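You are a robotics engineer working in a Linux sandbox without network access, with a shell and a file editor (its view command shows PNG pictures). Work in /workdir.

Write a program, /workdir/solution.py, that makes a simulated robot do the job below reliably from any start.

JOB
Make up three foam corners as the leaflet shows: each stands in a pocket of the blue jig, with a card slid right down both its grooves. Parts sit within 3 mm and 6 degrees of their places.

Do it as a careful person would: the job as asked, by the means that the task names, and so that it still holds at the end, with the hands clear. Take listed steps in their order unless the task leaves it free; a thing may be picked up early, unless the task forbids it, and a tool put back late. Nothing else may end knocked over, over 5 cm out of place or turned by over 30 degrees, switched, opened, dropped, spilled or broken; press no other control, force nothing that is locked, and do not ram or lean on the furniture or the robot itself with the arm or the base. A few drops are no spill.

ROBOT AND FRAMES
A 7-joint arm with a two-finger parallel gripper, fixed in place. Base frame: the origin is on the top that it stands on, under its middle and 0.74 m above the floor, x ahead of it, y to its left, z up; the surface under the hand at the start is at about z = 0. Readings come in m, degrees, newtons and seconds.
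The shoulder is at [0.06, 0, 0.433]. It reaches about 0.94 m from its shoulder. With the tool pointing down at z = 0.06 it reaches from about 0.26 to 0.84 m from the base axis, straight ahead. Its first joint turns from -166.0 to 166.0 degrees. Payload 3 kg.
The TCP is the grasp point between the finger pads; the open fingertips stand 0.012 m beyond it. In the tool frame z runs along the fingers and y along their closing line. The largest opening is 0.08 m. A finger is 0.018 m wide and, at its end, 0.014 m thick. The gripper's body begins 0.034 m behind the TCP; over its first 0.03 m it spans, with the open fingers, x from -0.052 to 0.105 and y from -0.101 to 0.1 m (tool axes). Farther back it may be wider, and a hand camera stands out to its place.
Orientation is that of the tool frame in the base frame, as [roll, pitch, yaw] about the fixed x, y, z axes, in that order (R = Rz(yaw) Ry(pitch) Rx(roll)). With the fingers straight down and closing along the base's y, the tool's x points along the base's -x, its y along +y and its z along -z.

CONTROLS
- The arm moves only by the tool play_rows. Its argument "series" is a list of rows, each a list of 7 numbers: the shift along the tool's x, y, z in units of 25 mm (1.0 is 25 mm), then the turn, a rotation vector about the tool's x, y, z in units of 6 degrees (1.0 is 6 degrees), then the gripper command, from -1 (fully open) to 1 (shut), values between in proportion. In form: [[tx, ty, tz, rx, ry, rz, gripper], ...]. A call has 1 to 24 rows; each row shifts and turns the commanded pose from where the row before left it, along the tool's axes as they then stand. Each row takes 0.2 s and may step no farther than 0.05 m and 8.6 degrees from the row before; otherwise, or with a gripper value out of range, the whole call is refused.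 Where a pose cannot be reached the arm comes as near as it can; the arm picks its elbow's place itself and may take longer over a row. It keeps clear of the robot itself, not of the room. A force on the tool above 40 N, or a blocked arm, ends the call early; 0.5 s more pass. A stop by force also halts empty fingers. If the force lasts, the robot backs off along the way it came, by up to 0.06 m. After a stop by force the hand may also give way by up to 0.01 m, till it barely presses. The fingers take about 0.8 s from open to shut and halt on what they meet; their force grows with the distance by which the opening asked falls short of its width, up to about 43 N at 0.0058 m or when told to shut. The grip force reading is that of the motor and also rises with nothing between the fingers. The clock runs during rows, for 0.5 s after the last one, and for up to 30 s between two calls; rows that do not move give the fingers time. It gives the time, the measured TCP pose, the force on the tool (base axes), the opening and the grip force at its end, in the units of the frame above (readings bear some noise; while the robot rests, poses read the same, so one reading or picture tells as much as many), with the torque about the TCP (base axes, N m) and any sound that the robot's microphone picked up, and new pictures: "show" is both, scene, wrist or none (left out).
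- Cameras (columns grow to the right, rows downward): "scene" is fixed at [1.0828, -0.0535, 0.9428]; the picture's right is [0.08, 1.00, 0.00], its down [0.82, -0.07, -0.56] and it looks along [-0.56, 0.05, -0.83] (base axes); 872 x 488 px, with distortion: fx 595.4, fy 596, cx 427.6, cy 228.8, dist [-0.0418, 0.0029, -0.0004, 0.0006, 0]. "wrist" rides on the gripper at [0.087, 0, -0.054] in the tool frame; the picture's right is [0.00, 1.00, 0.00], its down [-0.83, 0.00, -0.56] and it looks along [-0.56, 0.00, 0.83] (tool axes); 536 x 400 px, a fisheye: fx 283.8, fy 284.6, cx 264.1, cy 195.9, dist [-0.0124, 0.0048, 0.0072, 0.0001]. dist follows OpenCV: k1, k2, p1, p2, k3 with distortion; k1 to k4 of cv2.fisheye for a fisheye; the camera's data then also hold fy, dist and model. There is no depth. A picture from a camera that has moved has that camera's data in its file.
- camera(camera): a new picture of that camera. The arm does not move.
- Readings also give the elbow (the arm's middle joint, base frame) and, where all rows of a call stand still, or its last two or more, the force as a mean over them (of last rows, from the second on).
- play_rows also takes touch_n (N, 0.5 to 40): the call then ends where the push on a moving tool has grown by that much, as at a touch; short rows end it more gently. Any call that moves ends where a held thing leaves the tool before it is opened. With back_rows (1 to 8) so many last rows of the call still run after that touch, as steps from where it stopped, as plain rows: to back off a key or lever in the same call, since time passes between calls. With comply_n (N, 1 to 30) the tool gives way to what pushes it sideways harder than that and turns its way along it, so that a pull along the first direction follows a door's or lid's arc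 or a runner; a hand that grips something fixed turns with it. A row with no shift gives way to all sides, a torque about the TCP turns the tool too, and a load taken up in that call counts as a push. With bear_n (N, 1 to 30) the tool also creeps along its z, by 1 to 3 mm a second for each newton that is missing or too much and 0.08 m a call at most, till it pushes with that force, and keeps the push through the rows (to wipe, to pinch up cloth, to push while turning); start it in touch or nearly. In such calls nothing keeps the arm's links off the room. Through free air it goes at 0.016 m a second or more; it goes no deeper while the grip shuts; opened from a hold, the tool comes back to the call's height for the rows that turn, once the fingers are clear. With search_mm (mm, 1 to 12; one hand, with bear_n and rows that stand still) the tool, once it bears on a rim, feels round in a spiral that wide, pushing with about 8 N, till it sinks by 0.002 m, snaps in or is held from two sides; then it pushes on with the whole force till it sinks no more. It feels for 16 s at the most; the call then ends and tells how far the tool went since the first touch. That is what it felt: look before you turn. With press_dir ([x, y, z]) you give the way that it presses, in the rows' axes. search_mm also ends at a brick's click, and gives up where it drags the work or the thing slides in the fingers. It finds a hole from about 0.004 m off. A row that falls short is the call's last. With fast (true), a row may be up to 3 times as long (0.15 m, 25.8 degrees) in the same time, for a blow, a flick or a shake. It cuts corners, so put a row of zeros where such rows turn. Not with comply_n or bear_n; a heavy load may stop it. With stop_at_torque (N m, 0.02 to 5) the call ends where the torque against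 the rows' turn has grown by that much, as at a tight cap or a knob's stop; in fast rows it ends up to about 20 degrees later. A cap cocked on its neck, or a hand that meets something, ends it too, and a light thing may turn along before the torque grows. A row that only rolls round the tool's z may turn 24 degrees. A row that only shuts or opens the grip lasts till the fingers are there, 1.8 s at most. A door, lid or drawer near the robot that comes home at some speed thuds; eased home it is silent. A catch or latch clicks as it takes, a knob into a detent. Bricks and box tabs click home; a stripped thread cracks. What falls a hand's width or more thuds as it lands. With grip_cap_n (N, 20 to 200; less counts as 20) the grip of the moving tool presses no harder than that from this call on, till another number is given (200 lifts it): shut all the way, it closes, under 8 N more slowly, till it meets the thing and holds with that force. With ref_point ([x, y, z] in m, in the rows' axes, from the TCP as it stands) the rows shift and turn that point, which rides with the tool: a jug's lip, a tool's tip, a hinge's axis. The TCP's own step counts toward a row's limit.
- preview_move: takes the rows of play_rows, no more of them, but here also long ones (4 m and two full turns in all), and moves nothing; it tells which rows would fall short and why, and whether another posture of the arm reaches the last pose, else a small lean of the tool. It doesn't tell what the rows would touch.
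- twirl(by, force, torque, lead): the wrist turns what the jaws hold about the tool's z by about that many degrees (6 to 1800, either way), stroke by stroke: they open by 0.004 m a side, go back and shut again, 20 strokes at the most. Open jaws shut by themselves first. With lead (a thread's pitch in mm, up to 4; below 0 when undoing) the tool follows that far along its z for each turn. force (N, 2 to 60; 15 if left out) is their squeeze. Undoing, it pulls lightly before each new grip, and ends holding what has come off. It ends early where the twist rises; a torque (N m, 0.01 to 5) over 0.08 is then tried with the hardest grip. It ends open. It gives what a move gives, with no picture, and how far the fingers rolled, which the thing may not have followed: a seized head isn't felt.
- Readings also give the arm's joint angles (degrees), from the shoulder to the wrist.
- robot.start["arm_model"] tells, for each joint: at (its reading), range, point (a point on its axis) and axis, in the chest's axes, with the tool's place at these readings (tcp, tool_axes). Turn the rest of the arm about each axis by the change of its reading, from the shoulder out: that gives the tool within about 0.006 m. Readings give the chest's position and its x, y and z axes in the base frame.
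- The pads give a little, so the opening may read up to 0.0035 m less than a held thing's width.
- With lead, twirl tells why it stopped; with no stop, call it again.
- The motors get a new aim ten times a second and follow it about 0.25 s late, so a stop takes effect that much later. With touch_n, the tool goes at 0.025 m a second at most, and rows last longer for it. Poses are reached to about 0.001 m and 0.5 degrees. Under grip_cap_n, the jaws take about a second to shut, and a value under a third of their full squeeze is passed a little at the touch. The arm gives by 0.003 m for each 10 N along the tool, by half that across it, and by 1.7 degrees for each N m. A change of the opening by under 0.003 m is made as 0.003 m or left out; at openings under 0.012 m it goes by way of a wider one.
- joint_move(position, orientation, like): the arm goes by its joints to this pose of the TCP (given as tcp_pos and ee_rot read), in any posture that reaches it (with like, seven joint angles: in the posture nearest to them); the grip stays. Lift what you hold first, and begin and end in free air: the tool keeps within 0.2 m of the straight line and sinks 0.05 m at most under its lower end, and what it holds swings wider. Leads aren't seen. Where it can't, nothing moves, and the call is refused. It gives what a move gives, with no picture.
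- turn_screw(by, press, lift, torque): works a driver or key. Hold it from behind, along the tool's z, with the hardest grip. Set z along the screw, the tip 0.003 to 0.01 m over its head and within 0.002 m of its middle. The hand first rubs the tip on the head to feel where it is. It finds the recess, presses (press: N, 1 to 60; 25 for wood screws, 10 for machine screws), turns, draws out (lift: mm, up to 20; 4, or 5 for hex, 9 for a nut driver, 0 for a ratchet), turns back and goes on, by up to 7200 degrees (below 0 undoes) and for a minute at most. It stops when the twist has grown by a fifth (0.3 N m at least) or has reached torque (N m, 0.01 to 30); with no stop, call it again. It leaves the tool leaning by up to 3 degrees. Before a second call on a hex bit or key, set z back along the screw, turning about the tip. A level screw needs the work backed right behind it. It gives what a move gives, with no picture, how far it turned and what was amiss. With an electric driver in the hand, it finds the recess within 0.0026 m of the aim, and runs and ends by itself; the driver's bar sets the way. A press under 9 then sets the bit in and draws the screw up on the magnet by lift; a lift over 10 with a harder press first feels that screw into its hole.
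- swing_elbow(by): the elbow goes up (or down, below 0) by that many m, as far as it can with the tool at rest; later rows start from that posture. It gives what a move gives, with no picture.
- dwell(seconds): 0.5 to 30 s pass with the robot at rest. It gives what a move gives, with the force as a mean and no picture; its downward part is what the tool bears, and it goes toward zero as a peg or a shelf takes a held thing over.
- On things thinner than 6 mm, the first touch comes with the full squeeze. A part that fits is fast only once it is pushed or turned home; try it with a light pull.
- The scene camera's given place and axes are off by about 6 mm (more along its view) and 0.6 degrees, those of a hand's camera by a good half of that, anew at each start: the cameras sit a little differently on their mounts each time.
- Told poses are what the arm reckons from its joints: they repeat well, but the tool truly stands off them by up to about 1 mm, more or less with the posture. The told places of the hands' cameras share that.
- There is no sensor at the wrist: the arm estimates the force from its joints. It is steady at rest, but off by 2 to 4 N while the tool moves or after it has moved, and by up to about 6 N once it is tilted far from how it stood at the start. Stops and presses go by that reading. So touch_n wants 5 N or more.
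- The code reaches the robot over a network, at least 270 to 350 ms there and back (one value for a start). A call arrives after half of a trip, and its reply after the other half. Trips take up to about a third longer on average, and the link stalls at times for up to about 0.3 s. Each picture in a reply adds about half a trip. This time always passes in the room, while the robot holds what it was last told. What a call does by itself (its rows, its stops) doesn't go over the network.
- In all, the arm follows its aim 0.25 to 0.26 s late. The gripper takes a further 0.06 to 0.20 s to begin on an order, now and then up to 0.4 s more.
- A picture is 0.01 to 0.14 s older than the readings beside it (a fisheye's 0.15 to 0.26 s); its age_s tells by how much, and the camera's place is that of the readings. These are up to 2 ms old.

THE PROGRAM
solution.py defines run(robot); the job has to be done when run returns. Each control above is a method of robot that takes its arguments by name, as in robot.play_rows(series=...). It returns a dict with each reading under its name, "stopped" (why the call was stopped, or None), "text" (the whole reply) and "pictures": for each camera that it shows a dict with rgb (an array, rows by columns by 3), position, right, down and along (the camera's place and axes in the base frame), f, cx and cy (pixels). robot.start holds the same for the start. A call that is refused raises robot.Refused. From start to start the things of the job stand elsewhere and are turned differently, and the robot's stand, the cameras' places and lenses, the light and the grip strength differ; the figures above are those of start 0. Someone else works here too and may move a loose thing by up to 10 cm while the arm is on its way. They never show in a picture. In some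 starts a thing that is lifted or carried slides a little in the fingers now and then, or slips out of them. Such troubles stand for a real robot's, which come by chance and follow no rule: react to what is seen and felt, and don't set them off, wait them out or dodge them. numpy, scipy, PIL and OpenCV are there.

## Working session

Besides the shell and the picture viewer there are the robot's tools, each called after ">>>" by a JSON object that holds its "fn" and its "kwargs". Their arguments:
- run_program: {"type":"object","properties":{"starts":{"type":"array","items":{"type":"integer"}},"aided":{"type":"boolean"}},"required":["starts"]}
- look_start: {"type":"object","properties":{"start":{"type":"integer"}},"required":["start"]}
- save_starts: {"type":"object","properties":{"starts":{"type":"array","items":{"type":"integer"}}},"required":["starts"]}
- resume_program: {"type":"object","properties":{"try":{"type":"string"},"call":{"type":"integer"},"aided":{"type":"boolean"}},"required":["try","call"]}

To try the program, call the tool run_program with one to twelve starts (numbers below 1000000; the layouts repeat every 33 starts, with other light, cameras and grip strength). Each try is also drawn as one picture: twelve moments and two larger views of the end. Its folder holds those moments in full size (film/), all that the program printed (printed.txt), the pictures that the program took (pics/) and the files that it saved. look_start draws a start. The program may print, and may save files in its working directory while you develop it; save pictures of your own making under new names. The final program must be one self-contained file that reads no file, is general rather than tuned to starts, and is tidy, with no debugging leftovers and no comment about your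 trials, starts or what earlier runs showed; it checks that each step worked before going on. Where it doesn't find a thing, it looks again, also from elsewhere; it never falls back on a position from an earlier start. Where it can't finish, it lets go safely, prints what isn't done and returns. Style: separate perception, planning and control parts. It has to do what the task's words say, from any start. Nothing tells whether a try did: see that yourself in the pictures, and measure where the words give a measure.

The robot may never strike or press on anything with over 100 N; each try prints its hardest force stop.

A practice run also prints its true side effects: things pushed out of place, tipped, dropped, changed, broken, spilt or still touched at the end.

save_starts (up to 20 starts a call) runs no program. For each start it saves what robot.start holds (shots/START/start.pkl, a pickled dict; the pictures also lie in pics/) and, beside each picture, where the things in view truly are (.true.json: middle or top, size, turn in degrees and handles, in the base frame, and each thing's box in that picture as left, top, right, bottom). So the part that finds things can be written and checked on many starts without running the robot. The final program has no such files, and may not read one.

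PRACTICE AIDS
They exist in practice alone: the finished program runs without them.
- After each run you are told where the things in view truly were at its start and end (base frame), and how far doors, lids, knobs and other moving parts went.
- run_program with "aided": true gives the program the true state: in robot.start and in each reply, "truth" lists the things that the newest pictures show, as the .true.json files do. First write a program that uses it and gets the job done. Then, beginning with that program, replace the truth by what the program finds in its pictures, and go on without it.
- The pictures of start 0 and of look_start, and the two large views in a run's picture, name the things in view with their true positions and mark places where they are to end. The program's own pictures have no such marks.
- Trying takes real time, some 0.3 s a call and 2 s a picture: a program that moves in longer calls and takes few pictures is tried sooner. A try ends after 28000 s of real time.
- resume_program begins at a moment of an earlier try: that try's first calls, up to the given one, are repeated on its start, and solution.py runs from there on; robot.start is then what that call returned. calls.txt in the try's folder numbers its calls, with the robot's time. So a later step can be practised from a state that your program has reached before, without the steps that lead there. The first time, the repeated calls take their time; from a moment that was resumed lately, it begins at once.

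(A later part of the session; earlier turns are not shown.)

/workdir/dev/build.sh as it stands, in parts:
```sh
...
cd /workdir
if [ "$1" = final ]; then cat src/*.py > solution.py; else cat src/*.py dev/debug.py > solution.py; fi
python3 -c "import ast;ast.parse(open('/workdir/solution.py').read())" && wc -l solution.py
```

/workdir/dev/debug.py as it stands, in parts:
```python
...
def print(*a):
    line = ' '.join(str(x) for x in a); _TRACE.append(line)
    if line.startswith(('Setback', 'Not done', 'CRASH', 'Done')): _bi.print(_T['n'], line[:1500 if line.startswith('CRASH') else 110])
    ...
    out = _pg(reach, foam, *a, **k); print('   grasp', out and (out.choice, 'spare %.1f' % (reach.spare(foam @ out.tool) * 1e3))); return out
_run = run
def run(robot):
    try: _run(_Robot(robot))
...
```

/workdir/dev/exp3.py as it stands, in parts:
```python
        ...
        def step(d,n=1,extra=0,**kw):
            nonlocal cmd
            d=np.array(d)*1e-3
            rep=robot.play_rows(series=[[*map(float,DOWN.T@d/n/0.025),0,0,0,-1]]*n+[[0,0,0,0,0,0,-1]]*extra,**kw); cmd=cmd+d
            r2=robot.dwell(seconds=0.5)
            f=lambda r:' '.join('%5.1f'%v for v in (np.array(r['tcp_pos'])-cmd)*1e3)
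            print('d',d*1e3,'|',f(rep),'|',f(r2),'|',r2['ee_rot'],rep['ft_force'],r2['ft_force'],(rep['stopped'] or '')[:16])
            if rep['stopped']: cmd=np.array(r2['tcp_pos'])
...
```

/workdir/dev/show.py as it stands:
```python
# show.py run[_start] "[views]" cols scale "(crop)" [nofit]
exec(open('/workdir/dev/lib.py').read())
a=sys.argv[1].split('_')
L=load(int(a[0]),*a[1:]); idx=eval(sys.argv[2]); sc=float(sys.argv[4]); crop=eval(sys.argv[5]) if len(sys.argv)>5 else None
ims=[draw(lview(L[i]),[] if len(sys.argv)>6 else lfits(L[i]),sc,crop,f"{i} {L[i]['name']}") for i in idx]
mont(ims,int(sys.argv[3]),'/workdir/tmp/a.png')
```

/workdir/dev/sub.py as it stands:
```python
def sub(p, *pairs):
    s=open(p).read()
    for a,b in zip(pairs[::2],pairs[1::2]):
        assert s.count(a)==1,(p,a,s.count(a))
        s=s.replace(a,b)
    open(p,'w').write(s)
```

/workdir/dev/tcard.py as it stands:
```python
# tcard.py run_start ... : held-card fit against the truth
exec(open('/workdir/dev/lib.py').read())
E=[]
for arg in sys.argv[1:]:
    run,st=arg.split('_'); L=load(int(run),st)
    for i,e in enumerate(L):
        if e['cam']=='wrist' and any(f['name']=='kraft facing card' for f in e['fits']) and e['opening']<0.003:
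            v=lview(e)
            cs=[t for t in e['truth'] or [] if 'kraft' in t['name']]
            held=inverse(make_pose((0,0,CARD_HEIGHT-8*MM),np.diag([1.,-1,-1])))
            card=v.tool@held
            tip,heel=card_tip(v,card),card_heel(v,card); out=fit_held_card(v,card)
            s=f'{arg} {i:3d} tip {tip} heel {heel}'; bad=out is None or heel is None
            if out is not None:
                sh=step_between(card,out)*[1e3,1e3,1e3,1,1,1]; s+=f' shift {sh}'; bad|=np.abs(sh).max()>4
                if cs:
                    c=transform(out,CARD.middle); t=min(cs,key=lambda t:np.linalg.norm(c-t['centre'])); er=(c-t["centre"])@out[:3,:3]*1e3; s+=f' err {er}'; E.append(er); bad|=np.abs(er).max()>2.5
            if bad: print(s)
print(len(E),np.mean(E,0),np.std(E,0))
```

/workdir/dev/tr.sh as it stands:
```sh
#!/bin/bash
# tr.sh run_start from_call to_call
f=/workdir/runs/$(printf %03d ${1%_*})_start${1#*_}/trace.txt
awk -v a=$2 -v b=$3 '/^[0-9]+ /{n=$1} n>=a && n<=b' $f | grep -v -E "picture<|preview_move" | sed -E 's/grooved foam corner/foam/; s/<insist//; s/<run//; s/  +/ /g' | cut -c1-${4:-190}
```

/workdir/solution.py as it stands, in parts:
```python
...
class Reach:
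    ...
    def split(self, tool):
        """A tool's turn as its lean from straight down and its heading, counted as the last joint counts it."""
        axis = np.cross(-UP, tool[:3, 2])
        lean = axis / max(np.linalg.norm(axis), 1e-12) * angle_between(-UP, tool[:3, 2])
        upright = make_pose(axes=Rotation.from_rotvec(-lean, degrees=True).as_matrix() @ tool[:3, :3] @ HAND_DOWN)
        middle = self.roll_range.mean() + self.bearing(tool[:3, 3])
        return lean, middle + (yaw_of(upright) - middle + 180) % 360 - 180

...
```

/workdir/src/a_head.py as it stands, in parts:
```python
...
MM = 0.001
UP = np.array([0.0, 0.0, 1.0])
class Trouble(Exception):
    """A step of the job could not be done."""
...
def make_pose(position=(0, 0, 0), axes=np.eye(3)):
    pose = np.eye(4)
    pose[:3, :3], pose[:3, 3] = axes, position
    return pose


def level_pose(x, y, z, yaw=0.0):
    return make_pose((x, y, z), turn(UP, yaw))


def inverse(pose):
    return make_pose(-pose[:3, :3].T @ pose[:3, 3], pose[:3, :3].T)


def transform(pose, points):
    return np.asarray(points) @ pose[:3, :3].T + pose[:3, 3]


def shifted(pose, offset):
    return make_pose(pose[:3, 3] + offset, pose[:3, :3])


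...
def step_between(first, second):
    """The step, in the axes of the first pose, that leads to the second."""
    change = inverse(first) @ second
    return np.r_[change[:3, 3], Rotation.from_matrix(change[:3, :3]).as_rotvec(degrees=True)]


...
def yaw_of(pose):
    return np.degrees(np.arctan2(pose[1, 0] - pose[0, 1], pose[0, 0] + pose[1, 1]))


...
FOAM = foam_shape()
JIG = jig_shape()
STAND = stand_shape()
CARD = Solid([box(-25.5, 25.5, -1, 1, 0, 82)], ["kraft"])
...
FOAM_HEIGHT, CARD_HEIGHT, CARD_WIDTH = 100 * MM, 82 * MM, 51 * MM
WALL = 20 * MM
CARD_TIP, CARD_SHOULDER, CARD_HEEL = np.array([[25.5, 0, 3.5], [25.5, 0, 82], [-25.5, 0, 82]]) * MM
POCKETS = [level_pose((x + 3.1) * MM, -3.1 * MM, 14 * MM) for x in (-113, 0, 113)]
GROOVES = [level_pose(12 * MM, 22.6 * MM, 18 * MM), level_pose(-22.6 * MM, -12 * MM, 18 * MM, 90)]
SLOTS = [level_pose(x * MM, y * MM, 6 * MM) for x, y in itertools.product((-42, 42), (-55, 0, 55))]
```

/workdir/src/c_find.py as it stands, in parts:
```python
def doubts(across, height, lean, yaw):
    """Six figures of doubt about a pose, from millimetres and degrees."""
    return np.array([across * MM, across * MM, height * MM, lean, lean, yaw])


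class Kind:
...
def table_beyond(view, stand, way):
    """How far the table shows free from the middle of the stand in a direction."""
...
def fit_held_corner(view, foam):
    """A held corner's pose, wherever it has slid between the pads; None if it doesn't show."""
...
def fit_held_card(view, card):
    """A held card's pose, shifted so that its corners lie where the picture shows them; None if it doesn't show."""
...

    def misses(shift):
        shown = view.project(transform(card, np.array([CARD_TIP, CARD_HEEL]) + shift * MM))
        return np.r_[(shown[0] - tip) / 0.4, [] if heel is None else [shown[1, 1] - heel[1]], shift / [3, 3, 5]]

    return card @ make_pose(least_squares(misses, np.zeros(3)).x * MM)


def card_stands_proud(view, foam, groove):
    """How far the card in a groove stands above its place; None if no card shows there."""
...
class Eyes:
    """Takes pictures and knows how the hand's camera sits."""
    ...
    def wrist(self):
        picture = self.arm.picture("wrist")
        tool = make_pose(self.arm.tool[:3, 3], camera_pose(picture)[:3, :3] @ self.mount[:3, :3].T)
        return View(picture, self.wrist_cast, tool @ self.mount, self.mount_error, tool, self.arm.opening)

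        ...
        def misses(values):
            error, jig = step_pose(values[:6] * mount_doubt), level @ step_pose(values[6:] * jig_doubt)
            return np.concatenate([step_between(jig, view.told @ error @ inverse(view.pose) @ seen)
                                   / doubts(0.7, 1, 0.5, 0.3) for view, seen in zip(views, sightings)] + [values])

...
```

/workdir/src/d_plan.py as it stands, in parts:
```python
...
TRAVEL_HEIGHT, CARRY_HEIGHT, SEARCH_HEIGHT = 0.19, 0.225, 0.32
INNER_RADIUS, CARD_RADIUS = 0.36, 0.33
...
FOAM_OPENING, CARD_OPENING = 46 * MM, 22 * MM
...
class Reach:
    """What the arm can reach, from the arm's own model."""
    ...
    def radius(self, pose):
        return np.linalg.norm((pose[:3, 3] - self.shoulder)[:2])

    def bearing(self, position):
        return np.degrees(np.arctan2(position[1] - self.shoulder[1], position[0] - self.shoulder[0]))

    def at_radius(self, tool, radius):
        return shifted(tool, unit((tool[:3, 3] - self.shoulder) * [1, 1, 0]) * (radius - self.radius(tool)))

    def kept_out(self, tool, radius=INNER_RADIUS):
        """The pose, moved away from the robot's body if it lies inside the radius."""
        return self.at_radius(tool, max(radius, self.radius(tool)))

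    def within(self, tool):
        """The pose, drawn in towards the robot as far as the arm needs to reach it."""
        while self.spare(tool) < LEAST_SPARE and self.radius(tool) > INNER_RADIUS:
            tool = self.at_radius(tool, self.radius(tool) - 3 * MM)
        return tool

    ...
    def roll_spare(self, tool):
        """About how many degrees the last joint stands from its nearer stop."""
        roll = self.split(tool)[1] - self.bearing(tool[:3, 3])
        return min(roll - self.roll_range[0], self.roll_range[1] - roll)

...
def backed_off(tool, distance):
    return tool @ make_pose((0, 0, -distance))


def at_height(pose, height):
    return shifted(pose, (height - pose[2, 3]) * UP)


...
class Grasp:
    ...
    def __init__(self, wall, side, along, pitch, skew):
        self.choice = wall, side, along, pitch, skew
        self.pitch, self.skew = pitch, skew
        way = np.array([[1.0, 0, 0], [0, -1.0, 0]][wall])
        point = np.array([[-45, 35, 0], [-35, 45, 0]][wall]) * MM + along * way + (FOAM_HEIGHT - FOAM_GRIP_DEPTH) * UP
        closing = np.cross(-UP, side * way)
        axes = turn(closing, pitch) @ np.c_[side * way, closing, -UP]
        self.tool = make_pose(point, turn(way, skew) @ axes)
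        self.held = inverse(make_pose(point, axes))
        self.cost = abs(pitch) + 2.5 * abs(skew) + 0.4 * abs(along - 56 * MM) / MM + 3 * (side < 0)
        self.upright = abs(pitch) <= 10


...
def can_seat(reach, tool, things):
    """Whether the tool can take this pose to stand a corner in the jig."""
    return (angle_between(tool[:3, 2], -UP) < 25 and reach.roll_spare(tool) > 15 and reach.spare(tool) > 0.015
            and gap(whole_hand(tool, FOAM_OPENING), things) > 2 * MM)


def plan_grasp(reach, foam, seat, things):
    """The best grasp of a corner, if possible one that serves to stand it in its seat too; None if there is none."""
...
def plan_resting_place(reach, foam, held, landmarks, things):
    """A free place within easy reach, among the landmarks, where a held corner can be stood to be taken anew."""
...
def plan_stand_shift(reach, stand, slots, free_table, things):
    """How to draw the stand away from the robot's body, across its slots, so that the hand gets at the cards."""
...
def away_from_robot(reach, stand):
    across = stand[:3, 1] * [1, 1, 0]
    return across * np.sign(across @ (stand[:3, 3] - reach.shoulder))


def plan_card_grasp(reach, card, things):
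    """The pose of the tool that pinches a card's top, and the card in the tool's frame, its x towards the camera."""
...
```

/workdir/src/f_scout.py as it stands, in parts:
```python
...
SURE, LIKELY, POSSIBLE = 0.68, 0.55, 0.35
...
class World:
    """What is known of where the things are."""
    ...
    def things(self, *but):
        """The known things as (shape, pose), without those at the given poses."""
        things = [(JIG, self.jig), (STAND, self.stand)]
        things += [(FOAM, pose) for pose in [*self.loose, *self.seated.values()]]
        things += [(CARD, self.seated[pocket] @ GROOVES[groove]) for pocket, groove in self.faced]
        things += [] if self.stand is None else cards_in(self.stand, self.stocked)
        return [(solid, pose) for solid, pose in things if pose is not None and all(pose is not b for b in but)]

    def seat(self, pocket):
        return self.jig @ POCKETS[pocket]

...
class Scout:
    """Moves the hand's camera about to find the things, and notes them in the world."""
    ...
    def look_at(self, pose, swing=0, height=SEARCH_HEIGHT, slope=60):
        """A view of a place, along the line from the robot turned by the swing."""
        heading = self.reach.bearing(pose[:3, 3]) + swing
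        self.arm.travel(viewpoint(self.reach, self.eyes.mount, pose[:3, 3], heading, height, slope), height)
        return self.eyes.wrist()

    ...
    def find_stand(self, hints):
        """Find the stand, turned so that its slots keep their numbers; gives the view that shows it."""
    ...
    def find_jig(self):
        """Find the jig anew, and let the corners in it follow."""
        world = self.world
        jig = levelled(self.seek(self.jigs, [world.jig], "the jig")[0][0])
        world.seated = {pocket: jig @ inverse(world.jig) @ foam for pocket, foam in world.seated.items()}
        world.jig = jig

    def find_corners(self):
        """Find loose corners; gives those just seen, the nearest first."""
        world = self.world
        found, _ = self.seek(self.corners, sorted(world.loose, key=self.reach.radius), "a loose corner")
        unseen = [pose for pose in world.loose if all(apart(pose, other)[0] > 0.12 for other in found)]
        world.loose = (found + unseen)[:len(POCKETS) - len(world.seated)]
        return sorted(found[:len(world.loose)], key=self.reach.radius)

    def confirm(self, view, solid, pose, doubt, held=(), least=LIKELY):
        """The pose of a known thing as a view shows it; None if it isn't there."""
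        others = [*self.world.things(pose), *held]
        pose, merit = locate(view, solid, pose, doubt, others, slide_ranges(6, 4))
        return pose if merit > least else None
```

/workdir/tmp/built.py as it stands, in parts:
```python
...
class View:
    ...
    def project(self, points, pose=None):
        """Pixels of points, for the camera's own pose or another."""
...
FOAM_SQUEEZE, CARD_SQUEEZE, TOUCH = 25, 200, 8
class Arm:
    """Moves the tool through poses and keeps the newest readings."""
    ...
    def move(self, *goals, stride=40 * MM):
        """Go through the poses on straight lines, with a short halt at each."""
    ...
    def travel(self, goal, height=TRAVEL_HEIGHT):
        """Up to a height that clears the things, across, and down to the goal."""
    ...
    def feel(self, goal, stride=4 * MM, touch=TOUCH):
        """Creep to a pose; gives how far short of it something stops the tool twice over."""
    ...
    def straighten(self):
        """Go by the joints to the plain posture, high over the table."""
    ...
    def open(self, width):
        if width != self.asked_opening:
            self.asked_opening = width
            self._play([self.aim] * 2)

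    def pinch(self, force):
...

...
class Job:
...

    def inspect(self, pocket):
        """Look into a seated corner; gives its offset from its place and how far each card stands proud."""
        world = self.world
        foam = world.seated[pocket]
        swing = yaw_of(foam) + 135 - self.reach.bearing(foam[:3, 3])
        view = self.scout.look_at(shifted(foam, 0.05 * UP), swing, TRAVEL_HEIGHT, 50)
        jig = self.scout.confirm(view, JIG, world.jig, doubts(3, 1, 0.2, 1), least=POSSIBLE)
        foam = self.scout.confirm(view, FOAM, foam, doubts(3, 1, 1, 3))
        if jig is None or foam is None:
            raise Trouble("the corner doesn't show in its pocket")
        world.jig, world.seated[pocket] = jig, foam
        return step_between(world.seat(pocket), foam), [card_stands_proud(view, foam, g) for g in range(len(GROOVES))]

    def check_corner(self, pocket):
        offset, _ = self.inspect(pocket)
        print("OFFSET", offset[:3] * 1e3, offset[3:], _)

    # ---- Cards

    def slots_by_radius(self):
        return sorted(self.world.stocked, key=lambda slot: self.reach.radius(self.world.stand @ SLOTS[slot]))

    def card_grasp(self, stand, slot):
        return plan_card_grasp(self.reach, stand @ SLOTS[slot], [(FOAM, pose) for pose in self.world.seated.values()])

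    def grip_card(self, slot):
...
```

```bash
cd /workdir && cat > tmp/e.py <<'EOF'
exec(open('dev/sub.py').read())
sub('src/a_head.py','[[25.5, 0, 3.5], [25.5, 0, 82], [-25.5, 0, 82]]','[[25.5, 0, 3.5], [25.5, 0, 82], [-24.5, 0, 82]]')
sub('src/c_find.py',
'''    def misses(shift):
        shown = view.project(transform(card, np.array([CARD_TIP, CARD_HEEL]) + shift * MM))
        return np.r_[(shown[0] - tip) / 0.4, [] if heel is None else [shown[1, 1] - heel[1]], shift / [3, 3, 5]]

    return card @ make_pose(least_squares(misses, np.zeros(3)).x * MM)
''',
'''    def misses(shift, heel):
        shown = view.project(transform(card, np.array([CARD_TIP, CARD_HEEL]) + shift * MM))
        sliding = [shift[2], 2.5] if heel is None else [shift[2] / 6, shown[1, 1] - heel[1]]
        return np.r_[(shown[0] - tip) / 0.4, shift[:2] / [1.5, 3], sliding]

    fits = [least_squares(misses, np.zeros(3), args=[pixel]) for pixel in (None, heel)]
    return card @ make_pose(min(fits, key=lambda fit: fit.cost).x * MM)
''')
EOF
python3 tmp/e.py; python3 dev/tcard.py 15_13 15_4 15_0 15_12 14_26
cat > src/g_job.py <<'EOF'


# ======================================================================================
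# The job
# ======================================================================================

SETBACKS, STEPS = 6, 16
PLACE_TOLERANCE, TURN_TOLERANCE, HEIGHT_TOLERANCE = 2.0 * MM, 3.5, 2.5 * MM
OVER_NEIGHBOURS, OVER_FENCES = 112 * MM, 24 * MM
CARD_HOVER, CARD_LIFT, CARD_RELEASE, RAIL_GRIP = 0.115, 0.178, 0.129, 0.022
LEAST_OPENING = {FOAM: 10 * MM, CARD: 0.35 * MM, STAND: 6 * MM}


class Job:
    """The steps of the job. Each checks its outcome and raises Trouble where that isn't right."""

    def __init__(self, robot):
        self.reach, self.world = Reach(robot.start), World()
        self.arm = Arm(robot, self.reach)
        self.eyes = Eyes(self.arm, robot.start)
        self.scout = Scout(self.arm, self.reach, self.eyes, self.world)
        self.held = self.in_hand = self.as_pinched = None
        self.stand_shift = np.zeros(3)

    def insist(self, step, *arguments):
        """Repeat a step till it has nothing left to do, from a safe height after a setback; gives whether it got so far."""
        setbacks = 0
        for _ in range(STEPS):
            try:
                if not step(*arguments):
                    return True
            except Trouble as trouble:
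                print(f"Setback: {trouble}.")
                self.withdraw()
                setbacks += 1
                if setbacks == SETBACKS:
                    break
        return False

    def withdraw(self):
        if not self.holds():
            self.held = None
        try:
            if self.arm.aim[2, 3] < TRAVEL_HEIGHT:
                self.arm.move(shifted(self.arm.aim, 0.04 * UP), stride=10 * MM)
            self.arm.travel(self.reach.kept_out(at_height(self.arm.aim, max(self.arm.aim[2, 3], CARRY_HEIGHT))))
        except Trouble:
            with contextlib.suppress(Trouble):
                self.arm.straighten()

    # ---- Holding

    def holds(self):
        return self.held is not None and self.arm.opening > LEAST_OPENING[self.held]

    def take(self, solid, in_hand):
        self.arm.pinch(CARD_SQUEEZE if solid is CARD else FOAM_SQUEEZE)
        self.held, self.in_hand, self.as_pinched = solid, in_hand, in_hand

    def look_with_load(self):
        """A view from the hand, and the held thing as it shows there."""
        view = self.eyes.wrist()
        if not self.holds():
            raise Trouble("the fingers hold nothing")
        if self.held is FOAM:
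            pose = fit_held_corner(view, view.tool @ self.in_hand)
        else:
            pose = fit_held_card(view, view.tool @ self.as_pinched)
        if pose is not None:
            self.in_hand = inverse(view.tool) @ pose
        return view, [(self.held, view.tool @ self.in_hand)]

    def tool_for(self, pose, height=0.0):
        """The pose of the tool that puts the held thing at a height above a pose."""
        return shifted(pose, height * UP) @ inverse(self.in_hand)

    def either_way_round(self, place):
        """A place for the held card, turned the way round that suits the wrist."""
        return max((place @ level_pose(0, 0, 0, flip) for flip in (0, 180)),
                   key=lambda pose: self.reach.roll_spare(self.tool_for(pose)))

    def release(self):
        self.arm.open({FOAM: FOAM_OPENING, CARD: 10 * MM}.get(self.held, CARD_OPENING))
        self.held = None
        self.arm.move(backed_off(self.arm.aim, 0.045), stride=20 * MM)

    def empty_hand(self):
        if self.held is FOAM:
            self.rest_corner()
        elif self.held is CARD:
            self.return_card()

    # ---- Corners

    def grip_corner(self, foam, grasp):
        """Pinch a corner's wall; gives where the corner stood."""
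        self.arm.open(FOAM_OPENING)
        self.arm.travel(backed_off(foam @ grasp.tool, 0.05))
        foam = self.scout.confirm(self.eyes.wrist(), FOAM, foam, doubts(4, 2, 2, 3))
        if foam is None:
            raise Trouble("the corner isn't where it was")
        self.arm.move(backed_off(foam @ grasp.tool, 0.035))
        if self.arm.feel(foam @ grasp.tool) > 3 * MM:
            raise Trouble("the fingers met something on the way to the corner")
        self.take(FOAM, grasp.held)
        return foam

    def pick_corner(self, seat):
        world = self.world
        for foam in self.scout.find_corners():
            grasp = plan_grasp(self.reach, foam, seat, world.things(foam))
            if grasp is not None:
                break
        else:
            raise Trouble("no loose corner can be gripped")
        world.vacated.append(self.grip_corner(foam, grasp))
        world.loose = [pose for pose in world.loose if pose is not foam]
        self.arm.move(shifted(self.arm.aim, 0.02 * UP), stride=10 * MM)
        self.arm.move(self.reach.within(at_height(self.arm.aim, CARRY_HEIGHT)), stride=25 * MM)
        self.look_with_load()

    def rest_corner(self):
        """Stand the held corner on a free place."""
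        world = self.world
        place = plan_resting_place(self.reach, self.arm.aim @ self.in_hand, self.in_hand,
                                   [world.jig, *world.vacated[:3]], world.things())
        if place is None:
            raise Trouble("there is no free place to stand the corner on")
        self.arm.travel(self.tool_for(place, 0.02), CARRY_HEIGHT)
        self.look_with_load()
        self.arm.feel(self.tool_for(place, -7 * MM), 2 * MM)
        world.loose.append(self.arm.tool @ self.in_hand)
        self.release()

    def seat_corner(self, pocket):
        """Bring a corner down into a pocket, looking at both on the way, and let it go there."""
        world = self.world
        if self.held is not FOAM:
            self.empty_hand()
            self.pick_corner(world.seat(pocket))
        if not can_seat(self.reach, self.tool_for(world.seat(pocket)), world.things()):
            return self.rest_corner()
        self.arm.travel(self.tool_for(world.seat(pocket), OVER_NEIGHBOURS), CARRY_HEIGHT)
        for height in (OVER_NEIGHBOURS, OVER_FENCES):
            self.arm.move(self.tool_for(world.seat(pocket), height))
            view, load = self.look_with_load()
            jig = self.scout.confirm(view, JIG, world.jig, doubts(3, 1, 0.2, 1), load, POSSIBLE)
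            if jig is None:
                self.withdraw()
                self.scout.find_jig()
                raise Trouble("the jig wasn't where it had been")
            world.jig = jig
        self.arm.move(self.tool_for(world.seat(pocket), OVER_FENCES - 2 * MM))
        self.arm.feel(self.tool_for(world.seat(pocket), -0.5 * MM))
        foam = self.look_with_load()[1][0][1]
        if (foam - world.seat(pocket))[2, 3] > 4 * MM:
            raise Trouble("the corner doesn't go down into its pocket")
        world.seated[pocket] = foam
        self.release()

    def centre_corner(self, pocket):
        """Slide a corner to the middle of its pocket by one of its walls, whose card the pinch takes along."""
        world = self.world
        foam, seat = world.seated[pocket], world.seat(pocket)
        grasp = plan_grasp(self.reach, foam, seat, [thing for thing in world.things(foam) if thing[0] is not CARD])
        if grasp is None or grasp.skew:
            raise Trouble("the corner can't be gripped in its pocket")
        self.grip_corner(foam, grasp)
        inward = -GROOVES[grasp.wall][:3, 1] * MM * ((pocket, grasp.wall) in world.faced)
        self.arm.feel(self.tool_for(seat @ make_pose(inward)))
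        world.seated[pocket] = seat
        self.release()

    # ---- The stand

    def slots_by_radius(self, slots):
        return sorted(slots, key=lambda slot: self.reach.radius(self.world.stand @ SLOTS[slot]))

    def slot_grasp(self, slot):
        corners = [thing for thing in self.world.things() if thing[0] is FOAM]
        return plan_card_grasp(self.reach, self.world.stand @ SLOTS[slot], corners)

    def confirm_stand(self, view, load=()):
        stand = self.scout.confirm(view, STAND, self.world.stand, doubts(3, 0.5, 0.1, 2), load, 0.6)
        if stand is None:
            self.scout.find_stand([self.world.stand])
            raise Trouble("the card stand wasn't where it had been")
        self.world.stand = stand

    def grip_at_slot(self, slot):
        """Pinch the card in a slot, or the slot's rails where it is empty."""
        stocked = slot in self.world.stocked
        self.arm.open(CARD_OPENING)
        self.arm.travel(self.reach.kept_out(at_height(self.slot_grasp(slot)[0], TRAVEL_HEIGHT)))
        self.confirm_stand(self.eyes.wrist())
        tool, in_hand = self.slot_grasp(slot)
        self.arm.move(at_height(tool, CARD_HOVER if stocked else RAIL_GRIP + 0.03))
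        if self.arm.feel(tool if stocked else at_height(tool, RAIL_GRIP)) > 3 * MM:
            raise Trouble("the fingers met something on the way to the stand")
        self.take(CARD if stocked else STAND, in_hand)
        if not self.holds():
            self.world.stocked.discard(slot)
            raise Trouble("the fingers found nothing at the slot")

    def slide_stand(self, offset):
        """Move the stand by its outermost card, or by a slot's rails where no card is left."""
        world = self.world
        self.grip_at_slot(self.slots_by_radius(world.stocked or range(len(SLOTS)))[-1])
        start = self.arm.tool
        try:
            self.arm.move(shifted(self.arm.aim, offset), stride=8 * MM)
        finally:
            moved = (self.arm.tool - start)[:3, 3] * [1, 1, 0]
            world.stand, self.stand_shift = shifted(world.stand, moved), self.stand_shift + moved
            self.release()

    def make_room(self):
        """Draw the stand away from the robot's body where the hand can't get at all its cards."""
        world = self.world
        slots = self.slots_by_radius(world.stocked)
        if self.reach.radius(world.stand @ SLOTS[slots[0]]) < CARD_RADIUS - 0.015 and not self.stand_shift.any():
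            view = self.scout.find_stand([world.stand])
            free = table_beyond(view, world.stand, away_from_robot(self.reach, world.stand))
            others = [thing for thing in world.things(world.stand) if thing[0] is not CARD]
            shift = plan_stand_shift(self.reach, world.stand, slots, free, others)
            if np.linalg.norm(shift) > 0.012:
                self.slide_stand(shift)

    def put_stand_back(self):
        if np.linalg.norm(self.stand_shift) > 0.012:
            self.slide_stand(-self.stand_shift)
            self.confirm_stand(self.scout.look_at(self.world.stand))
            return True

    # ---- Cards

    def pick_card(self):
        world = self.world
        if not world.stocked:
            raise Trouble("no card is left in the stand")
        self.make_room()
        slot = self.slots_by_radius(world.stocked)[0]
        self.grip_at_slot(slot)
        try:
            self.arm.move(shifted(self.arm.aim, 0.025 * UP), stride=10 * MM)
            lifted = at_height(self.arm.aim, CARD_LIFT if len(world.stocked) > 1 else CARD_HOVER)
            self.arm.move(self.reach.at_radius(lifted, self.reach.radius(lifted) + 0.02), stride=25 * MM)
        finally:
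            if self.holds():
                world.stocked.remove(slot)
        if not self.holds():
            raise Trouble("the card has slipped from the fingers")

    def return_card(self):
        """Stand the held card in an empty slot, feeling for it to either side."""
        world = self.world
        slot = self.slots_by_radius(set(range(len(SLOTS))) - world.stocked)[-1]
        self.arm.travel(self.tool_for(self.either_way_round(world.stand @ SLOTS[slot]), 0.1), CARRY_HEIGHT)
        self.confirm_stand(*self.look_with_load())
        for aside in (0, 0.7, -0.7, 1.4, -1.4, 2.1, -2.1):
            place = self.either_way_round(world.stand @ SLOTS[slot] @ make_pose((0, aside * MM, 0)))
            self.arm.move(self.tool_for(place, 0.023))
            if self.arm.feel(self.tool_for(place, 2 * MM), 2 * MM) < 5 * MM:
                world.stocked.add(slot)
                return self.release()
        raise Trouble("the card doesn't go into its slot")

    def face_wall(self, pocket, groove):
        """Slide a card down a groove, lined up by eye; where it catches, try a little to either side."""
        world = self.world
        if self.held is not CARD:
            self.empty_hand()
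            self.pick_card()
        way = inverse(world.seated[pocket]) @ self.either_way_round(world.seated[pocket] @ GROOVES[groove])

        def tool_for(height, off_wall=0.0, along=0.0):
            offset = make_pose(GROOVES[groove][:3, :3] @ [along, -off_wall, 0])
            return self.tool_for(world.seated[pocket] @ offset @ way, height)

        def line_up(height):
            self.arm.move(tool_for(height, 2 * MM))
            view, load = self.look_with_load()
            foam = self.scout.confirm(view, FOAM, world.seated[pocket], doubts(3, 1, 0.4, 2), load)
            if foam is None:
                self.withdraw()
                self.scout.find_jig()
                raise Trouble("the corner wasn't where it had been")
            world.seated[pocket] = foam

        self.arm.travel(tool_for(0.108, 2 * MM), CARRY_HEIGHT)
        line_up(0.108)
        for along in (0, 2 * MM, -2 * MM):
            line_up(0.089)
            self.arm.move(tool_for(0.086, 2 * MM, along))
            if self.arm.feel(tool_for(0.077, 2 * MM, along), 2 * MM) < 3 * MM:
                self.arm.move(tool_for(0.077, 0, along))
                if (self.arm.feel(tool_for(0.065, 0, along), 1.5 * MM) < 3 * MM
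                        and self.arm.feel(at_height(tool_for(0.0, 0, along), CARD_RELEASE), 5 * MM) < 3 * MM):
                    world.faced.add((pocket, groove))
                    return self.release()
            self.arm.move(tool_for(0.086, 0, along), stride=10 * MM)
        raise Trouble("the card doesn't go into its groove")

    def press_card(self, pocket, groove, proud):
        """Push a card that stands proud right down with the shut fingertips."""
        card = self.world.seated[pocket] @ GROOVES[groove]
        tool = plan_card_grasp(self.reach, card, [])[0]
        top = card[2, 3] + CARD_HEIGHT + FINGERTIP
        self.arm.open(0.0)
        self.arm.travel(at_height(tool, top + proud + 0.01))
        self.arm.feel(at_height(tool, top), 2 * MM, 15)
        self.arm.move(backed_off(self.arm.aim, 0.03))

    # ---- The whole

    def advance(self, pocket):
        """Do the next thing that a pocket needs; gives whether it needed anything."""
        world = self.world
        if pocket not in world.seated:
            self.seat_corner(pocket)
            return True
        if self.held is None:
            offset, prouds = self.scout.inspect(pocket)
            if np.linalg.norm(offset[:2]) > PLACE_TOLERANCE or abs(offset[5]) > TURN_TOLERANCE:
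                self.centre_corner(pocket)
                return True
            for groove, proud in prouds.items():
                if proud > HEIGHT_TOLERANCE:
                    self.press_card(pocket, groove, proud)
                    return True
        for groove in range(len(GROOVES)):
            if (pocket, groove) not in world.faced:
                self.face_wall(pocket, groove)
                return True
        if self.held is not None:
            self.empty_hand()
            return True
        return False

    def work(self):
        """Make up the corners one after another, then go over them again; gives what isn't done."""
        if not self.insist(self.scout.survey):
            return ["the jig and the card stand weren't both found, so no corner is made up"]
        for _ in range(2):
            undone = [f"the corner in pocket {pocket + 1} isn't made up"
                      for pocket in range(len(POCKETS)) if not self.insist(self.advance, pocket)]
        if not self.insist(self.empty_hand):
            undone.append("the hand still holds a part")
        elif not self.insist(self.put_stand_back):
            undone.append("the card stand isn't back in its place")
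        return undone


def run(robot):
    job = Job(robot)
    undone = job.work()
    job.withdraw()
    print("Not done: " + "; ".join(undone) + "." if undone else "Done: three corners are made up.")
EOF
cat > tmp/e.py <<'EOF'
exec(open('dev/sub.py').read())
sub('src/a_head.py','WALL = 20 * MM\n','WALL, FINGERTIP = 20 * MM, 12 * MM\n')
sub('src/d_plan.py','self.pitch, self.skew = pitch, skew','self.wall, self.pitch, self.skew = wall, pitch, skew')
s=open('src/f_scout.py').read()
s+='''
    def inspect(self, pocket):
        """Look into a seated corner; gives its offset from its place and how far each card in it stands proud."""
        world = self.world
        foam = world.seated[pocket]
        facing = yaw_of(foam) + 135 - self.reach.bearing(foam[:3, 3])
        for aside in (0, 25, -25):
            view = self.look_at(shifted(foam, 0.05 * UP), facing + aside, TRAVEL_HEIGHT, 50)
            jig = self.confirm(view, JIG, world.jig, doubts(3, 1, 0.2, 1), least=POSSIBLE)
            if jig is None:
                self.find_jig()
                raise Trouble("the jig wasn't where it had been")
            world.jig, seen = jig, self.confirm(view, FOAM, foam, doubts(3, 2, 2, 3))
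            if seen is None:
                continue
            offset = step_between(world.seat(pocket), seen)
            prouds = {groove: card_stands_proud(view, seen, groove) for groove in range(len(GROOVES))}
            faced = {(pocket, groove) for groove, proud in prouds.items() if proud is not None}
            if offset[2] < 4 * MM and (faced == world.faced_at(pocket) or aside < 0):
                world.seated[pocket], world.faced = seen, world.faced - world.faced_at(pocket) | faced
                return offset, {groove: prouds[groove] for _, groove in faced}
        world.faced -= world.faced_at(pocket)
        world.loose.insert(0, world.seated.pop(pocket))
        raise Trouble("the corner doesn't stand in its pocket")
'''
open('src/f_scout.py','w').write(s)
sub('src/f_scout.py','''    def seat(self, pocket):''','''    def faced_at(self, pocket):
        return {pair for pair in self.faced if pair[0] == pocket}

    def seat(self, pocket):''')
sub('dev/debug.py','_run = run\n','''_insp = Scout.inspect
def _inspect(s, pocket):
    o, p = _insp(s, pocket); print('   OFFSET', pocket, o[:3] * 1e3, o[3:], {g: round(float(v) * 1e3) for g, v in p.items()}); return o, p
Scout.inspect = _inspect
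_ins = Job.insist
def _insist(s, step, *a):
    def logged(*a):
        try: return step(*a)
        except Trouble as t:
            if 'left the tool' in str(t) or 'hold nothing' in str(t) or 'slipped' in str(t):
                at = s.arm.tool; print('Setback DROP', 'foam' if s.held is FOAM else 'card', (at[:3, 3] * 1e3).round())
                try:
                    s.withdraw()
                    for sw in (0, 70, -70): s.scout.look_at(at_height(at, 0.02), sw, 0.22)
                except Trouble as u: print('look failed', u)
                for x in _T['truth'] or []:
                    if 2 < x.get('tilt', 0) > 5: print('Setback LIES', x['name'][:12], x['centre'], x['yaw'], x['tilt'], x['foot_top_z'])
            raise
    return _ins(s, logged, *a)
Job.insist = _insist
_run = run
''')
EOF
python3 tmp/e.py; dev/build.sh
```

```text
65 [-0.58 -0.28 -0.24] [0.69 0.6  0.8 ]
1647 solution.py
```

>>> {"fn": "run_program", "kwargs": {"starts": [13,6], "aided": true}}

```text
start 13: the program ran to its end; ended at 627 s after 411 calls; force stops 0; side effects: fc card1 is still touched; picture: runs/016_start13/film.png
truly, at the start (base frame, m): corner jig middle [0.461, -0.126, 0.015], turned 135.0 degrees; grooved foam corner middle [0.695, -0.447, 0.056], turned 139.0 degrees; kraft facing card middle [0.326, 0.09, 0.047], turned 135.0 degrees; kraft facing card middle [0.285, 0.049, 0.047], turned 135.0 degrees; grooved foam corner middle [0.607, -0.357, 0.056], turned -133.0 degrees; kraft facing card middle [0.248, 0.012, 0.047], turned 135.0 degrees; kraft facing card middle [0.264, 0.147, 0.047], turned 135.0 degrees; grooved foam corner middle [0.808, -0.245, 0.052], turned 92.0 degrees; kraft facing card middle [0.225, 0.108, 0.047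], turned 135.0 degrees; kraft facing card middle [0.186, 0.069, 0.047], turned 135.0 degrees; card stand middle [0.256, 0.079, 0.012], turned 135.0 degrees
truly, at the end (base frame, m): corner jig middle [0.461, -0.126, 0.015], turned 135.0 degrees; grooved foam corner middle [0.46, -0.121, 0.064], turned 135.0 degrees; kraft facing card middle [0.458, 0.209, 0.367], turned 136.0 degrees; kraft facing card middle [0.484, -0.131, 0.073], turned 45.0 degrees; grooved foam corner middle [0.542, -0.201, 0.064], turned 135.0 degrees; kraft facing card middle [0.567, -0.21, 0.073], turned 46.0 degrees; kraft facing card middle [0.357, -0.05, 0.073], turned -45.0 degrees; grooved foam corner middle [0.382, -0.041, 0.064], turned 135.0 degrees; kraft facing card middle [0.436, -0.13, 0.073], turned -45.0 degrees; kraft facing card middle [0.518, -0.21, 0.073], turned -45.0 degrees; card stand middle [0.359, 0.182, 0.012], turned 136.0 degrees
197 Setback: the corner doesn't go down into its pocket.
264 Setback: the arm can't be straightened.
266 Setback: the arm can't be straightened.
268 Setback: the arm can't be straightened.
270 Setback: the arm can't be straightened.
272 Setback: the arm can't be straightened.
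274 Setback: the arm can't be straightened.
276 Setback: the arm can't be straightened.
278 Setback: the arm can't be straightened.
280 Setback: the arm can't be straightened.
282 Setback: the arm can't be straightened.
284 Setback: the arm can't be straightened.
286 Setback: the arm can't be straightened.
288 Setback: the arm can't be straightened.
290 Setback: the arm can't be straightened.
292 Setback: the arm can't be straightened.
294 Setback: the arm can't be straightened.
296 Setback: the arm can't be straightened.
298 Setback: the arm can't be straightened.
300 Setback: the arm can't be straightened.
302 Setback: the arm can't be straightened.
304 Setback: the arm can't be straightened.
306 Setback: the arm can't be straightened.
308 Setback: the arm can't be straightened.
310 Setback: the arm can't be straightened.
312 Setback: the arm can't be straightened.
314 Setback: the arm can't be straightened.
316 Setback: the arm can't be straightened.
318 Setback: the arm can't be straightened.
320 Setback: the arm can't be straightened.
322 Not done: the corner in pocket 1 isn't made up; the corner in pocket 2 isn't made up; the corner in pocket 3 i

start 6: the program ran to its end; ended at 214 s after 239 calls; force stops 0; side effects: fc corner2 is still touched; picture: runs/016_start6/film.png
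truly, at the start (base frame, m): corner jig middle [0.413, 0.301, 0.015], turned -106.0 degrees; grooved foam corner middle [0.883, 0.277, 0.055], turned -150.0 degrees; kraft facing card middle [0.166, 0.348, 0.047], turned 173.0 degrees; kraft facing card middle [0.159, 0.29, 0.047], turned 173.0 degrees; grooved foam corner middle [0.679, 0.237, 0.056], turned -69.0 degrees; kraft facing card middle [0.153, 0.238, 0.047], turned 173.0 degrees; kraft facing card middle [0.082, 0.354, 0.047], turned 173.0 degrees; grooved foam corner middle [0.697, 0.375, 0.056], turned 112.0 degrees; kraft facing card middle [0.076, 0.3, 0.047], turned 173.0 degrees; kraft facing card middle [0.069, 0.245, 0.047], turned 173.0 degrees; corner leaflet middle [0.436, -0.037, 0.133], turned -174.0 degrees; corner board middle [0.719, 0.315, 0.003], turned -161.0 degrees
truly, at the end (base frame, m): corner jig middle [0.413, 0.301, 0.015], turned -106.0 degrees; grooved foam corner middle [0.883, 0.277, 0.055], turned -150.0 degrees; kraft facing card middle [0.166, 0.348, 0.047], turned 173.0 degrees; kraft facing card middle [0.159, 0.29, 0.047], turned 173.0 degrees; grooved foam corner middle [0.446, 0.153, 0.364], turned -69.0 degrees; kraft facing card middle [0.153, 0.238, 0.047], turned 173.0 degrees; kraft facing card middle [0.082, 0.354, 0.047], turned 173.0 degrees; grooved foam corner middle [0.697, 0.375, 0.056], turned 112.0 degrees; kraft facing card middle [0.076, 0.3, 0.047], turned 173.0 degrees; kraft facing card middle [0.069, 0.245, 0.047], turned 173.0 degrees; corner leaflet middle [0.436, -0.037, 0.133], turned -174.0 degrees
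27 Setback: the arm can't be straightened.
29 Setback: the arm can't be straightened.
31 Setback: the arm can't be straightened.
33 Setback: the arm can't be straightened.
35 Setback: the arm can't be straightened.
37 Setback: the arm can't be straightened.
39 Setback: the arm can't be straightened.
41 Setback: the arm can't be straightened.
43 Setback: the arm can't be straightened.
45 Setback: the arm can't be straightened.
47 Setback: the arm can't be straightened.
49 Setback: the arm can't be straightened.
51 Setback: the arm can't be straightened.
53 Setback: the arm can't be straightened.
55 Setback: the arm can't be straightened.
57 Setback: the arm can't be straightened.
59 Setback: the arm can't be straightened.
61 Setback: the arm can't be straightened.
63 Setback: the arm can't be straightened.
65 Setback: the arm can't be straightened.
67 Setback: the arm can't be straightened.
69 Setback: the arm can't be straightened.
71 Setback: the arm can't be straightened.
73 Setback: the arm can't be straightened.
75 Setback: the arm can't be straightened.
77 Setback: the arm can't be straightened.
79 Setback: the arm can't be straightened.
81 Setback: the arm can't be straightened.
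83 Setback: the arm can't be straightened.
85 Setback: the arm can't be straightened.
87 Setback: the arm can't be straightened.
89 Setback: the arm can't be straightened.
91 Setback: the arm can't be straightened.
93 Setback: the arm can't be straightened.
95 Setback: the arm can't be straightened.
97 Setback: the arm can't be straightened.
99 Setback: the arm can't be straightened.
101 Setback: the arm can't be straightened.
103 Setback: the arm can't be straightened.
105 Setback: the arm can't be straightened.
107 Setback: the arm can't be straightened.
109 Setback: the arm can't be straightened.
111 Not done: the corner in pocket 1 isn't made up; the corner in pocket 2 isn't made up; the corner in pocket 3 i
```

```bash
cd /workdir && dev/tr.sh 16_6 20 29 230; echo; dev/tr.sh 16_13 255 266 230; echo;  dev/tr.sh 16_13 188 200 230; cat runs/016_start6/calls.txt | sed -n 24,32p
```

```text
 VIEW 8 wrist
 locate foam (679.4 236.6 6.9 y-68.5 t0.1) merit 0.89 moved [-1.2 -0.5 1.2] [-0.2 0.3 -0.1] err [ 0.3 -0.4 0.9] 0.5
21 62s move<grip_corner<pick_corner n1 p[716. 239.3 130.6] r[-179.8, 0.0, -68.3] w46.1 F[-2.5, 2.4, 1.3] q[-15 63 44 86 -51 53 -66] 
22 65s feel<grip_corner<pick_corner n9 p[716.3 239.2 95.1] r[-179.8, 0.0, -68.3] w46.1 F[-1.8, 2.5, 0.5] q[-13 66 42 84 -52 51 -66] 
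23 67s pinch<take<grip_corner n2 p[716.5 239. 95.5] r[-179.8, 0.0, -68.5] w19.7 F[-2.3, 2.9, 2.9] q[-13 66 42 84 -52 51 -66] 
24 69s move<pick_corner<seat_corner n2 p[716.2 238.9 115.8] r[-179.7, 0.0, -68.5] w19.7 F[-2.3, 0.8, 0.5] q[-14 64 43 85 -51 52 -66] 
25 70s move<pick_corner<seat_corner n5 p[716.4 239.5 225.7] r[-179.8, 0.0, -68.5] w19.7 F[-1.1, 2.1, -0.4] q[-18 54 50 88 -45 59 -68] 
 VIEW 9 wrist
 locate foam (680.1 238.2 135.7 y-68.7 t0.8) merit 0.81 moved [-1.3 0. -0.3] [-0.1 -0.6 -0.3] err [-0.4 0.7 -0.3] 0.3
27 75s move<travel<seat_corner n8 p[482.8 155.5 400. ] r[180.0, -0.2, -68.5] w19.7 F[-3.3, 1.5, 1.6] q[-93 32 118 138 -32 63 -66] 
Setback: the arm can't be straightened.
28 76s move<travel<withdraw n1 p[483.1 155.2 401.1] r[180.0, -0.1, -68.5] w19.7 F[-2.7, 0.9, 2.2] q[-93 32 118 138 -32 63 -66] 
29 78s move<travel<seat_corner n1 p[483.1 155.2 401. ] r[180.0, -0.1, -68.5] w19.7 F[-2.7, 0.8, 2.0] q[-93 32 118 138 -32 63 -66] 
Setback: the arm can't be straightened.

255 522s move<travel<grip_at_slot n24 p[426.4 147.9 190.4] r[-179.9, -1.3, -100.1] w22.5 F[-1.4, -1.5, -1.6] q[-53 19 67 153 -46 27 -24] 
256 525s move<travel<grip_at_slot n8 p[428.1 192.5 190. ] r[-179.9, 0.2, -43.6] w22.5 F[-0.6, -0.4, -3.1] q[-52 32 70 148 -59 35 -68] 
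 VIEW 55 wrist
 locate card stand (359.3 182.6 -0.7 y136.4 t0.0) merit 0.78 moved [ 0.7 -0.1 0.1] [ 0. -0. 0.1] err [-0.7 0.6 -0.7] 0.4
258 528s move<grip_at_slot<pick_card n2 p[428.2 193.1 115.1] r[180.0, -0.3, -43.4] w22.5 F[-1.7, -0.3, -2.7] q[-36 40 51 143 -76 31 -56] 
259 530s feel<grip_at_slot<pick_card n9 p[427.4 193.4 78.9] r[-179.9, -0.3, -43.4] w22.5 F[-0.6, 0.0, -1.0] q[-31 46 44 140 -83 30 -52] 
260 532s pinch<take<grip_at_slot n2 p[427.3 193.3 79. ] r[179.8, -0.1, -43.8] w1.5 F[-0.8, 1.7, -1.2] q[-31 46 44 140 -82 31 -52] 
261 533s move<pick_card<face_wall n3 p[427.2 193.2 104.4] r[179.8, -0.1, -43.8] w1.5 F[-1.1, 0.4, -3.5] q[-34 42 48 142 -77 31 -55] 
262 534s move<pick_card<face_wall n1 p[444.8 202.9 115.4] r[179.7, 0.0, -43.8] w1.5 F[-2.9, -1.1, -1.6] q[-34 42 50 140 -73 33 -58] 
263 536s move<travel<face_wall n3 p[445.4 202.1 224.7] r[179.8, -0.2, -43.8] w1.5 F[-0.9, 1.0, -2.7] q[-56 30 78 146 -51 39 -73] 
264 538s move<travel<face_wall n5 p[458. 208.3 400. ] r[179.8, 0.0, -43.8] w1.5 F[-1.8, 0.6, -1.9] q[-80 39 114 137 -39 67 -79] 
Setback: the arm can't be straightened.
265 539s move<travel<withdraw n1 p[458. 208.5 399.8] r[179.8, -0.1, -43.8] w1.5 F[-1.8, 0.6, -1.9] q[-80 39 114 137 -39 67 -79] 
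266 541s move<travel<face_wall n1 p[459.1 208.6 399.7] r[179.8, -0.1, -43.8] w1.5 F[-2.4, 0.2, -1.7] q[-80 39 114 137 -39 67 -79] 
Setback: the arm can't be straightened.

188 397s move<travel<seat_corner n16 p[408.5 -64.9 215.2] r[-179.8, 11.4, -134.8] w19.5 F[-0.5, -0.4, -0.3] q[-30 -5 24 165 43 16 -93] 
189 398s move<seat_corner<advance n1 p[408.6 -64.9 215.2] r[-179.9, 11.5, -134.9] w19.5 F[-0.5, -0.3, -0.3] q[-30 -5 24 165 43 16 -93] 
 VIEW 42 wrist
 locate foam (382.2 -41.6 125.5 y135.1 t0.1) merit 0.86 moved [-0.3 -0.2 -0.1] [ 0.1 0.1 -0.1] err [ 1.2 1.3 -0.5] 0.1
 locate corner jig (462.5 -125.1 -1.5 y135.2 t0.1) merit 0.87 moved [-0.2 -2. -0.7] [-0.1 0.1 0. ] err [ 1.5 0.9 -1.5] 0.2
191 401s move<seat_corner<advance n3 p[408.9 -63.6 125.7] r[-179.6, 11.2, -134.7] w19.5 F[-1.7, 0.0, 0.2] q[ -38 22 35 156 72 -4 -123] 
 VIEW 43 wrist
 locate foam (382.2 -40.8 36.0 y135.3 t0.4) merit 0.90 moved [ 0.3 -0. -0.1] [ 0.1 -0.2 0.1] err [ 0.4 1.4 -1. ] 0.3
 locate corner jig (467.1 -129.7 -2.0 y135.4 t0.1) merit 0.63 moved [-6.5 0. -0.5] [-0. 0. 0.2] err [ 6.1 -3.7 -2. ] 0.4
193 404s move<seat_corner<advance n1 p[412.3 -69.3 123.9] r[-179.3, 11.6, -134.7] w19.5 F[-1.9, 0.9, -2.5] q[ -40 23 36 155 73 -5 -125] 
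194 405s feel<seat_corner<advance n6 p[412.1 -68.9 118.8] r[-179.3, 11.6, -134.7] w19.5 F[-1.8, 0.5, -2.1] q[ -42 25 38 154 74 -6 -127] STOP stopped in row 3: the force on the tool changed by as much as was asked; the commanded po
195 406s feel<seat_corner<advance n1 p[412.9 -69. 121.9] r[-179.3, 11.6, -134.7] w19.5 F[-1.2, -0.7, -2.9] q[ -41 24 37 154 73 -5 -126] 
196 408s feel<seat_corner<advance n6 p[412.6 -69.1 117.9] r[-179.6, 11.9, -134.6] w19.5 F[-1.1, -2.5, -0.7] q[ -42 25 38 154 74 -6 -128] STOP stopped in row 3: the force on the tool changed by as much as was asked; the commanded p
 VIEW 44 wrist
 locate foam (386.1 -46.9 28.4 y135.4 t1.1) merit 0.89 moved [-0.4 1.4 0.5] [ 1.3 0.2 -0. ] err [ 0.5 1. -1.6] 0.4
Setback: the corner doesn't go down into its pocket.
198 411s move<withdraw n5 p[412.4 -69. 158.5] r[-179.6, 11.9, -134.6] w19.5 F[-1.4, 0.4, -4.1] q[ -31 11 27 160 60 5 -111] 
199 412s move<travel<withdraw n1 p[413.6 -69.1 190.1] r[-179.5, 11.9, -134.6] w19.5 F[-1.5, -0.9, -3.3] q[ -28 2 23 163 50 11 -100] 
200 413s move<travel<withdraw n1 p[413.4 -70.3 225.2] r[-179.6, 11.9, -134.6] w19.5 F[-0.1, -0.3, -3.9] q[-29 -6 22 165 41 18 -92] 
24 68.7 s play_rows
25 70.5 s play_rows
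26 71.7 s play_rows
27 74.6 s play_rows
28 76.0 s play_rows
29 77.9 s play_rows
30 79.3 s play_rows
31 81.1 s play_rows
32 82.6 s play_rows
```

```bash
cd /workdir && python3 dev/show.py 16_13 "[42,43]" 2 1.5 None; grep -l swing_elbow dev/*.py; grep -n -i "swing" dev/exp*.py | head
```

```text
(no output)
```

View /workdir/tmp/a.png

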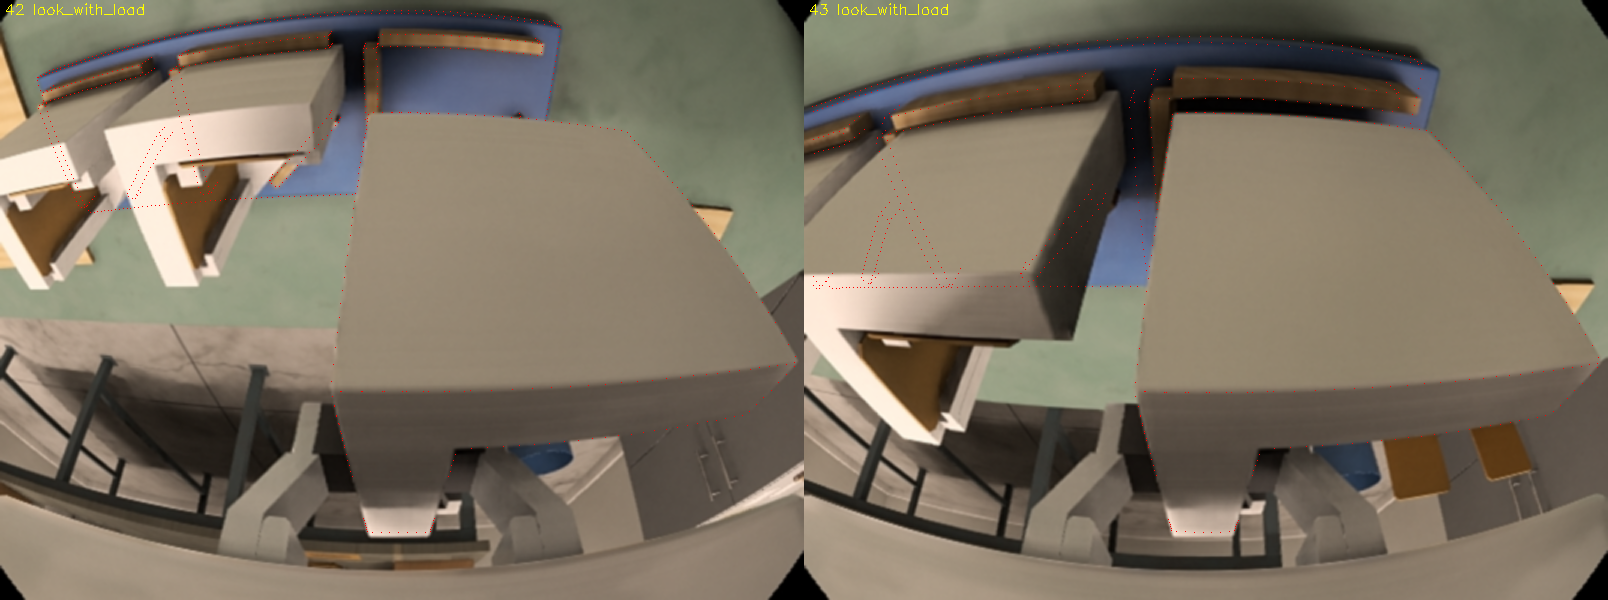

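```bash
cd /workdir && cat src/*.py > solution.py && cat >> solution.py <<'EOF'

def run(robot):
    def show(tag, r): print(tag, r['time'], np.round(r['tcp_pos'],4), r['ee_rot'], r['joint angles'], r['elbow'], r['gripper_width'], r['stopped'], [l for l in r['text'].split('\n') if 'lbow' in l or 'swing' in l][-1][:200])
    show('start', robot.start)
    try:
        r = robot.joint_move(position=[0.483,0.155,0.4], orientation=[180,0,-68.5], like=[20,0,0,130,0,50,-90])
        show('jm', r)
    except robot.Refused as e: print('refused', e)
    for k in range(3):
        try:
            r = robot.swing_elbow(by=0.3); show('swing', r)
        except robot.Refused as e: print('refused', e)
    print(r['text'])
    try:
        r = robot.joint_move(position=[0.483,0.155,0.4], orientation=[180,0,-68.5], like=[20,0,0,130,0,50,-90])
        show('jm', r)
    except robot.Refused as e: print('refused', e)
EOF
```

```text
(no output)
```

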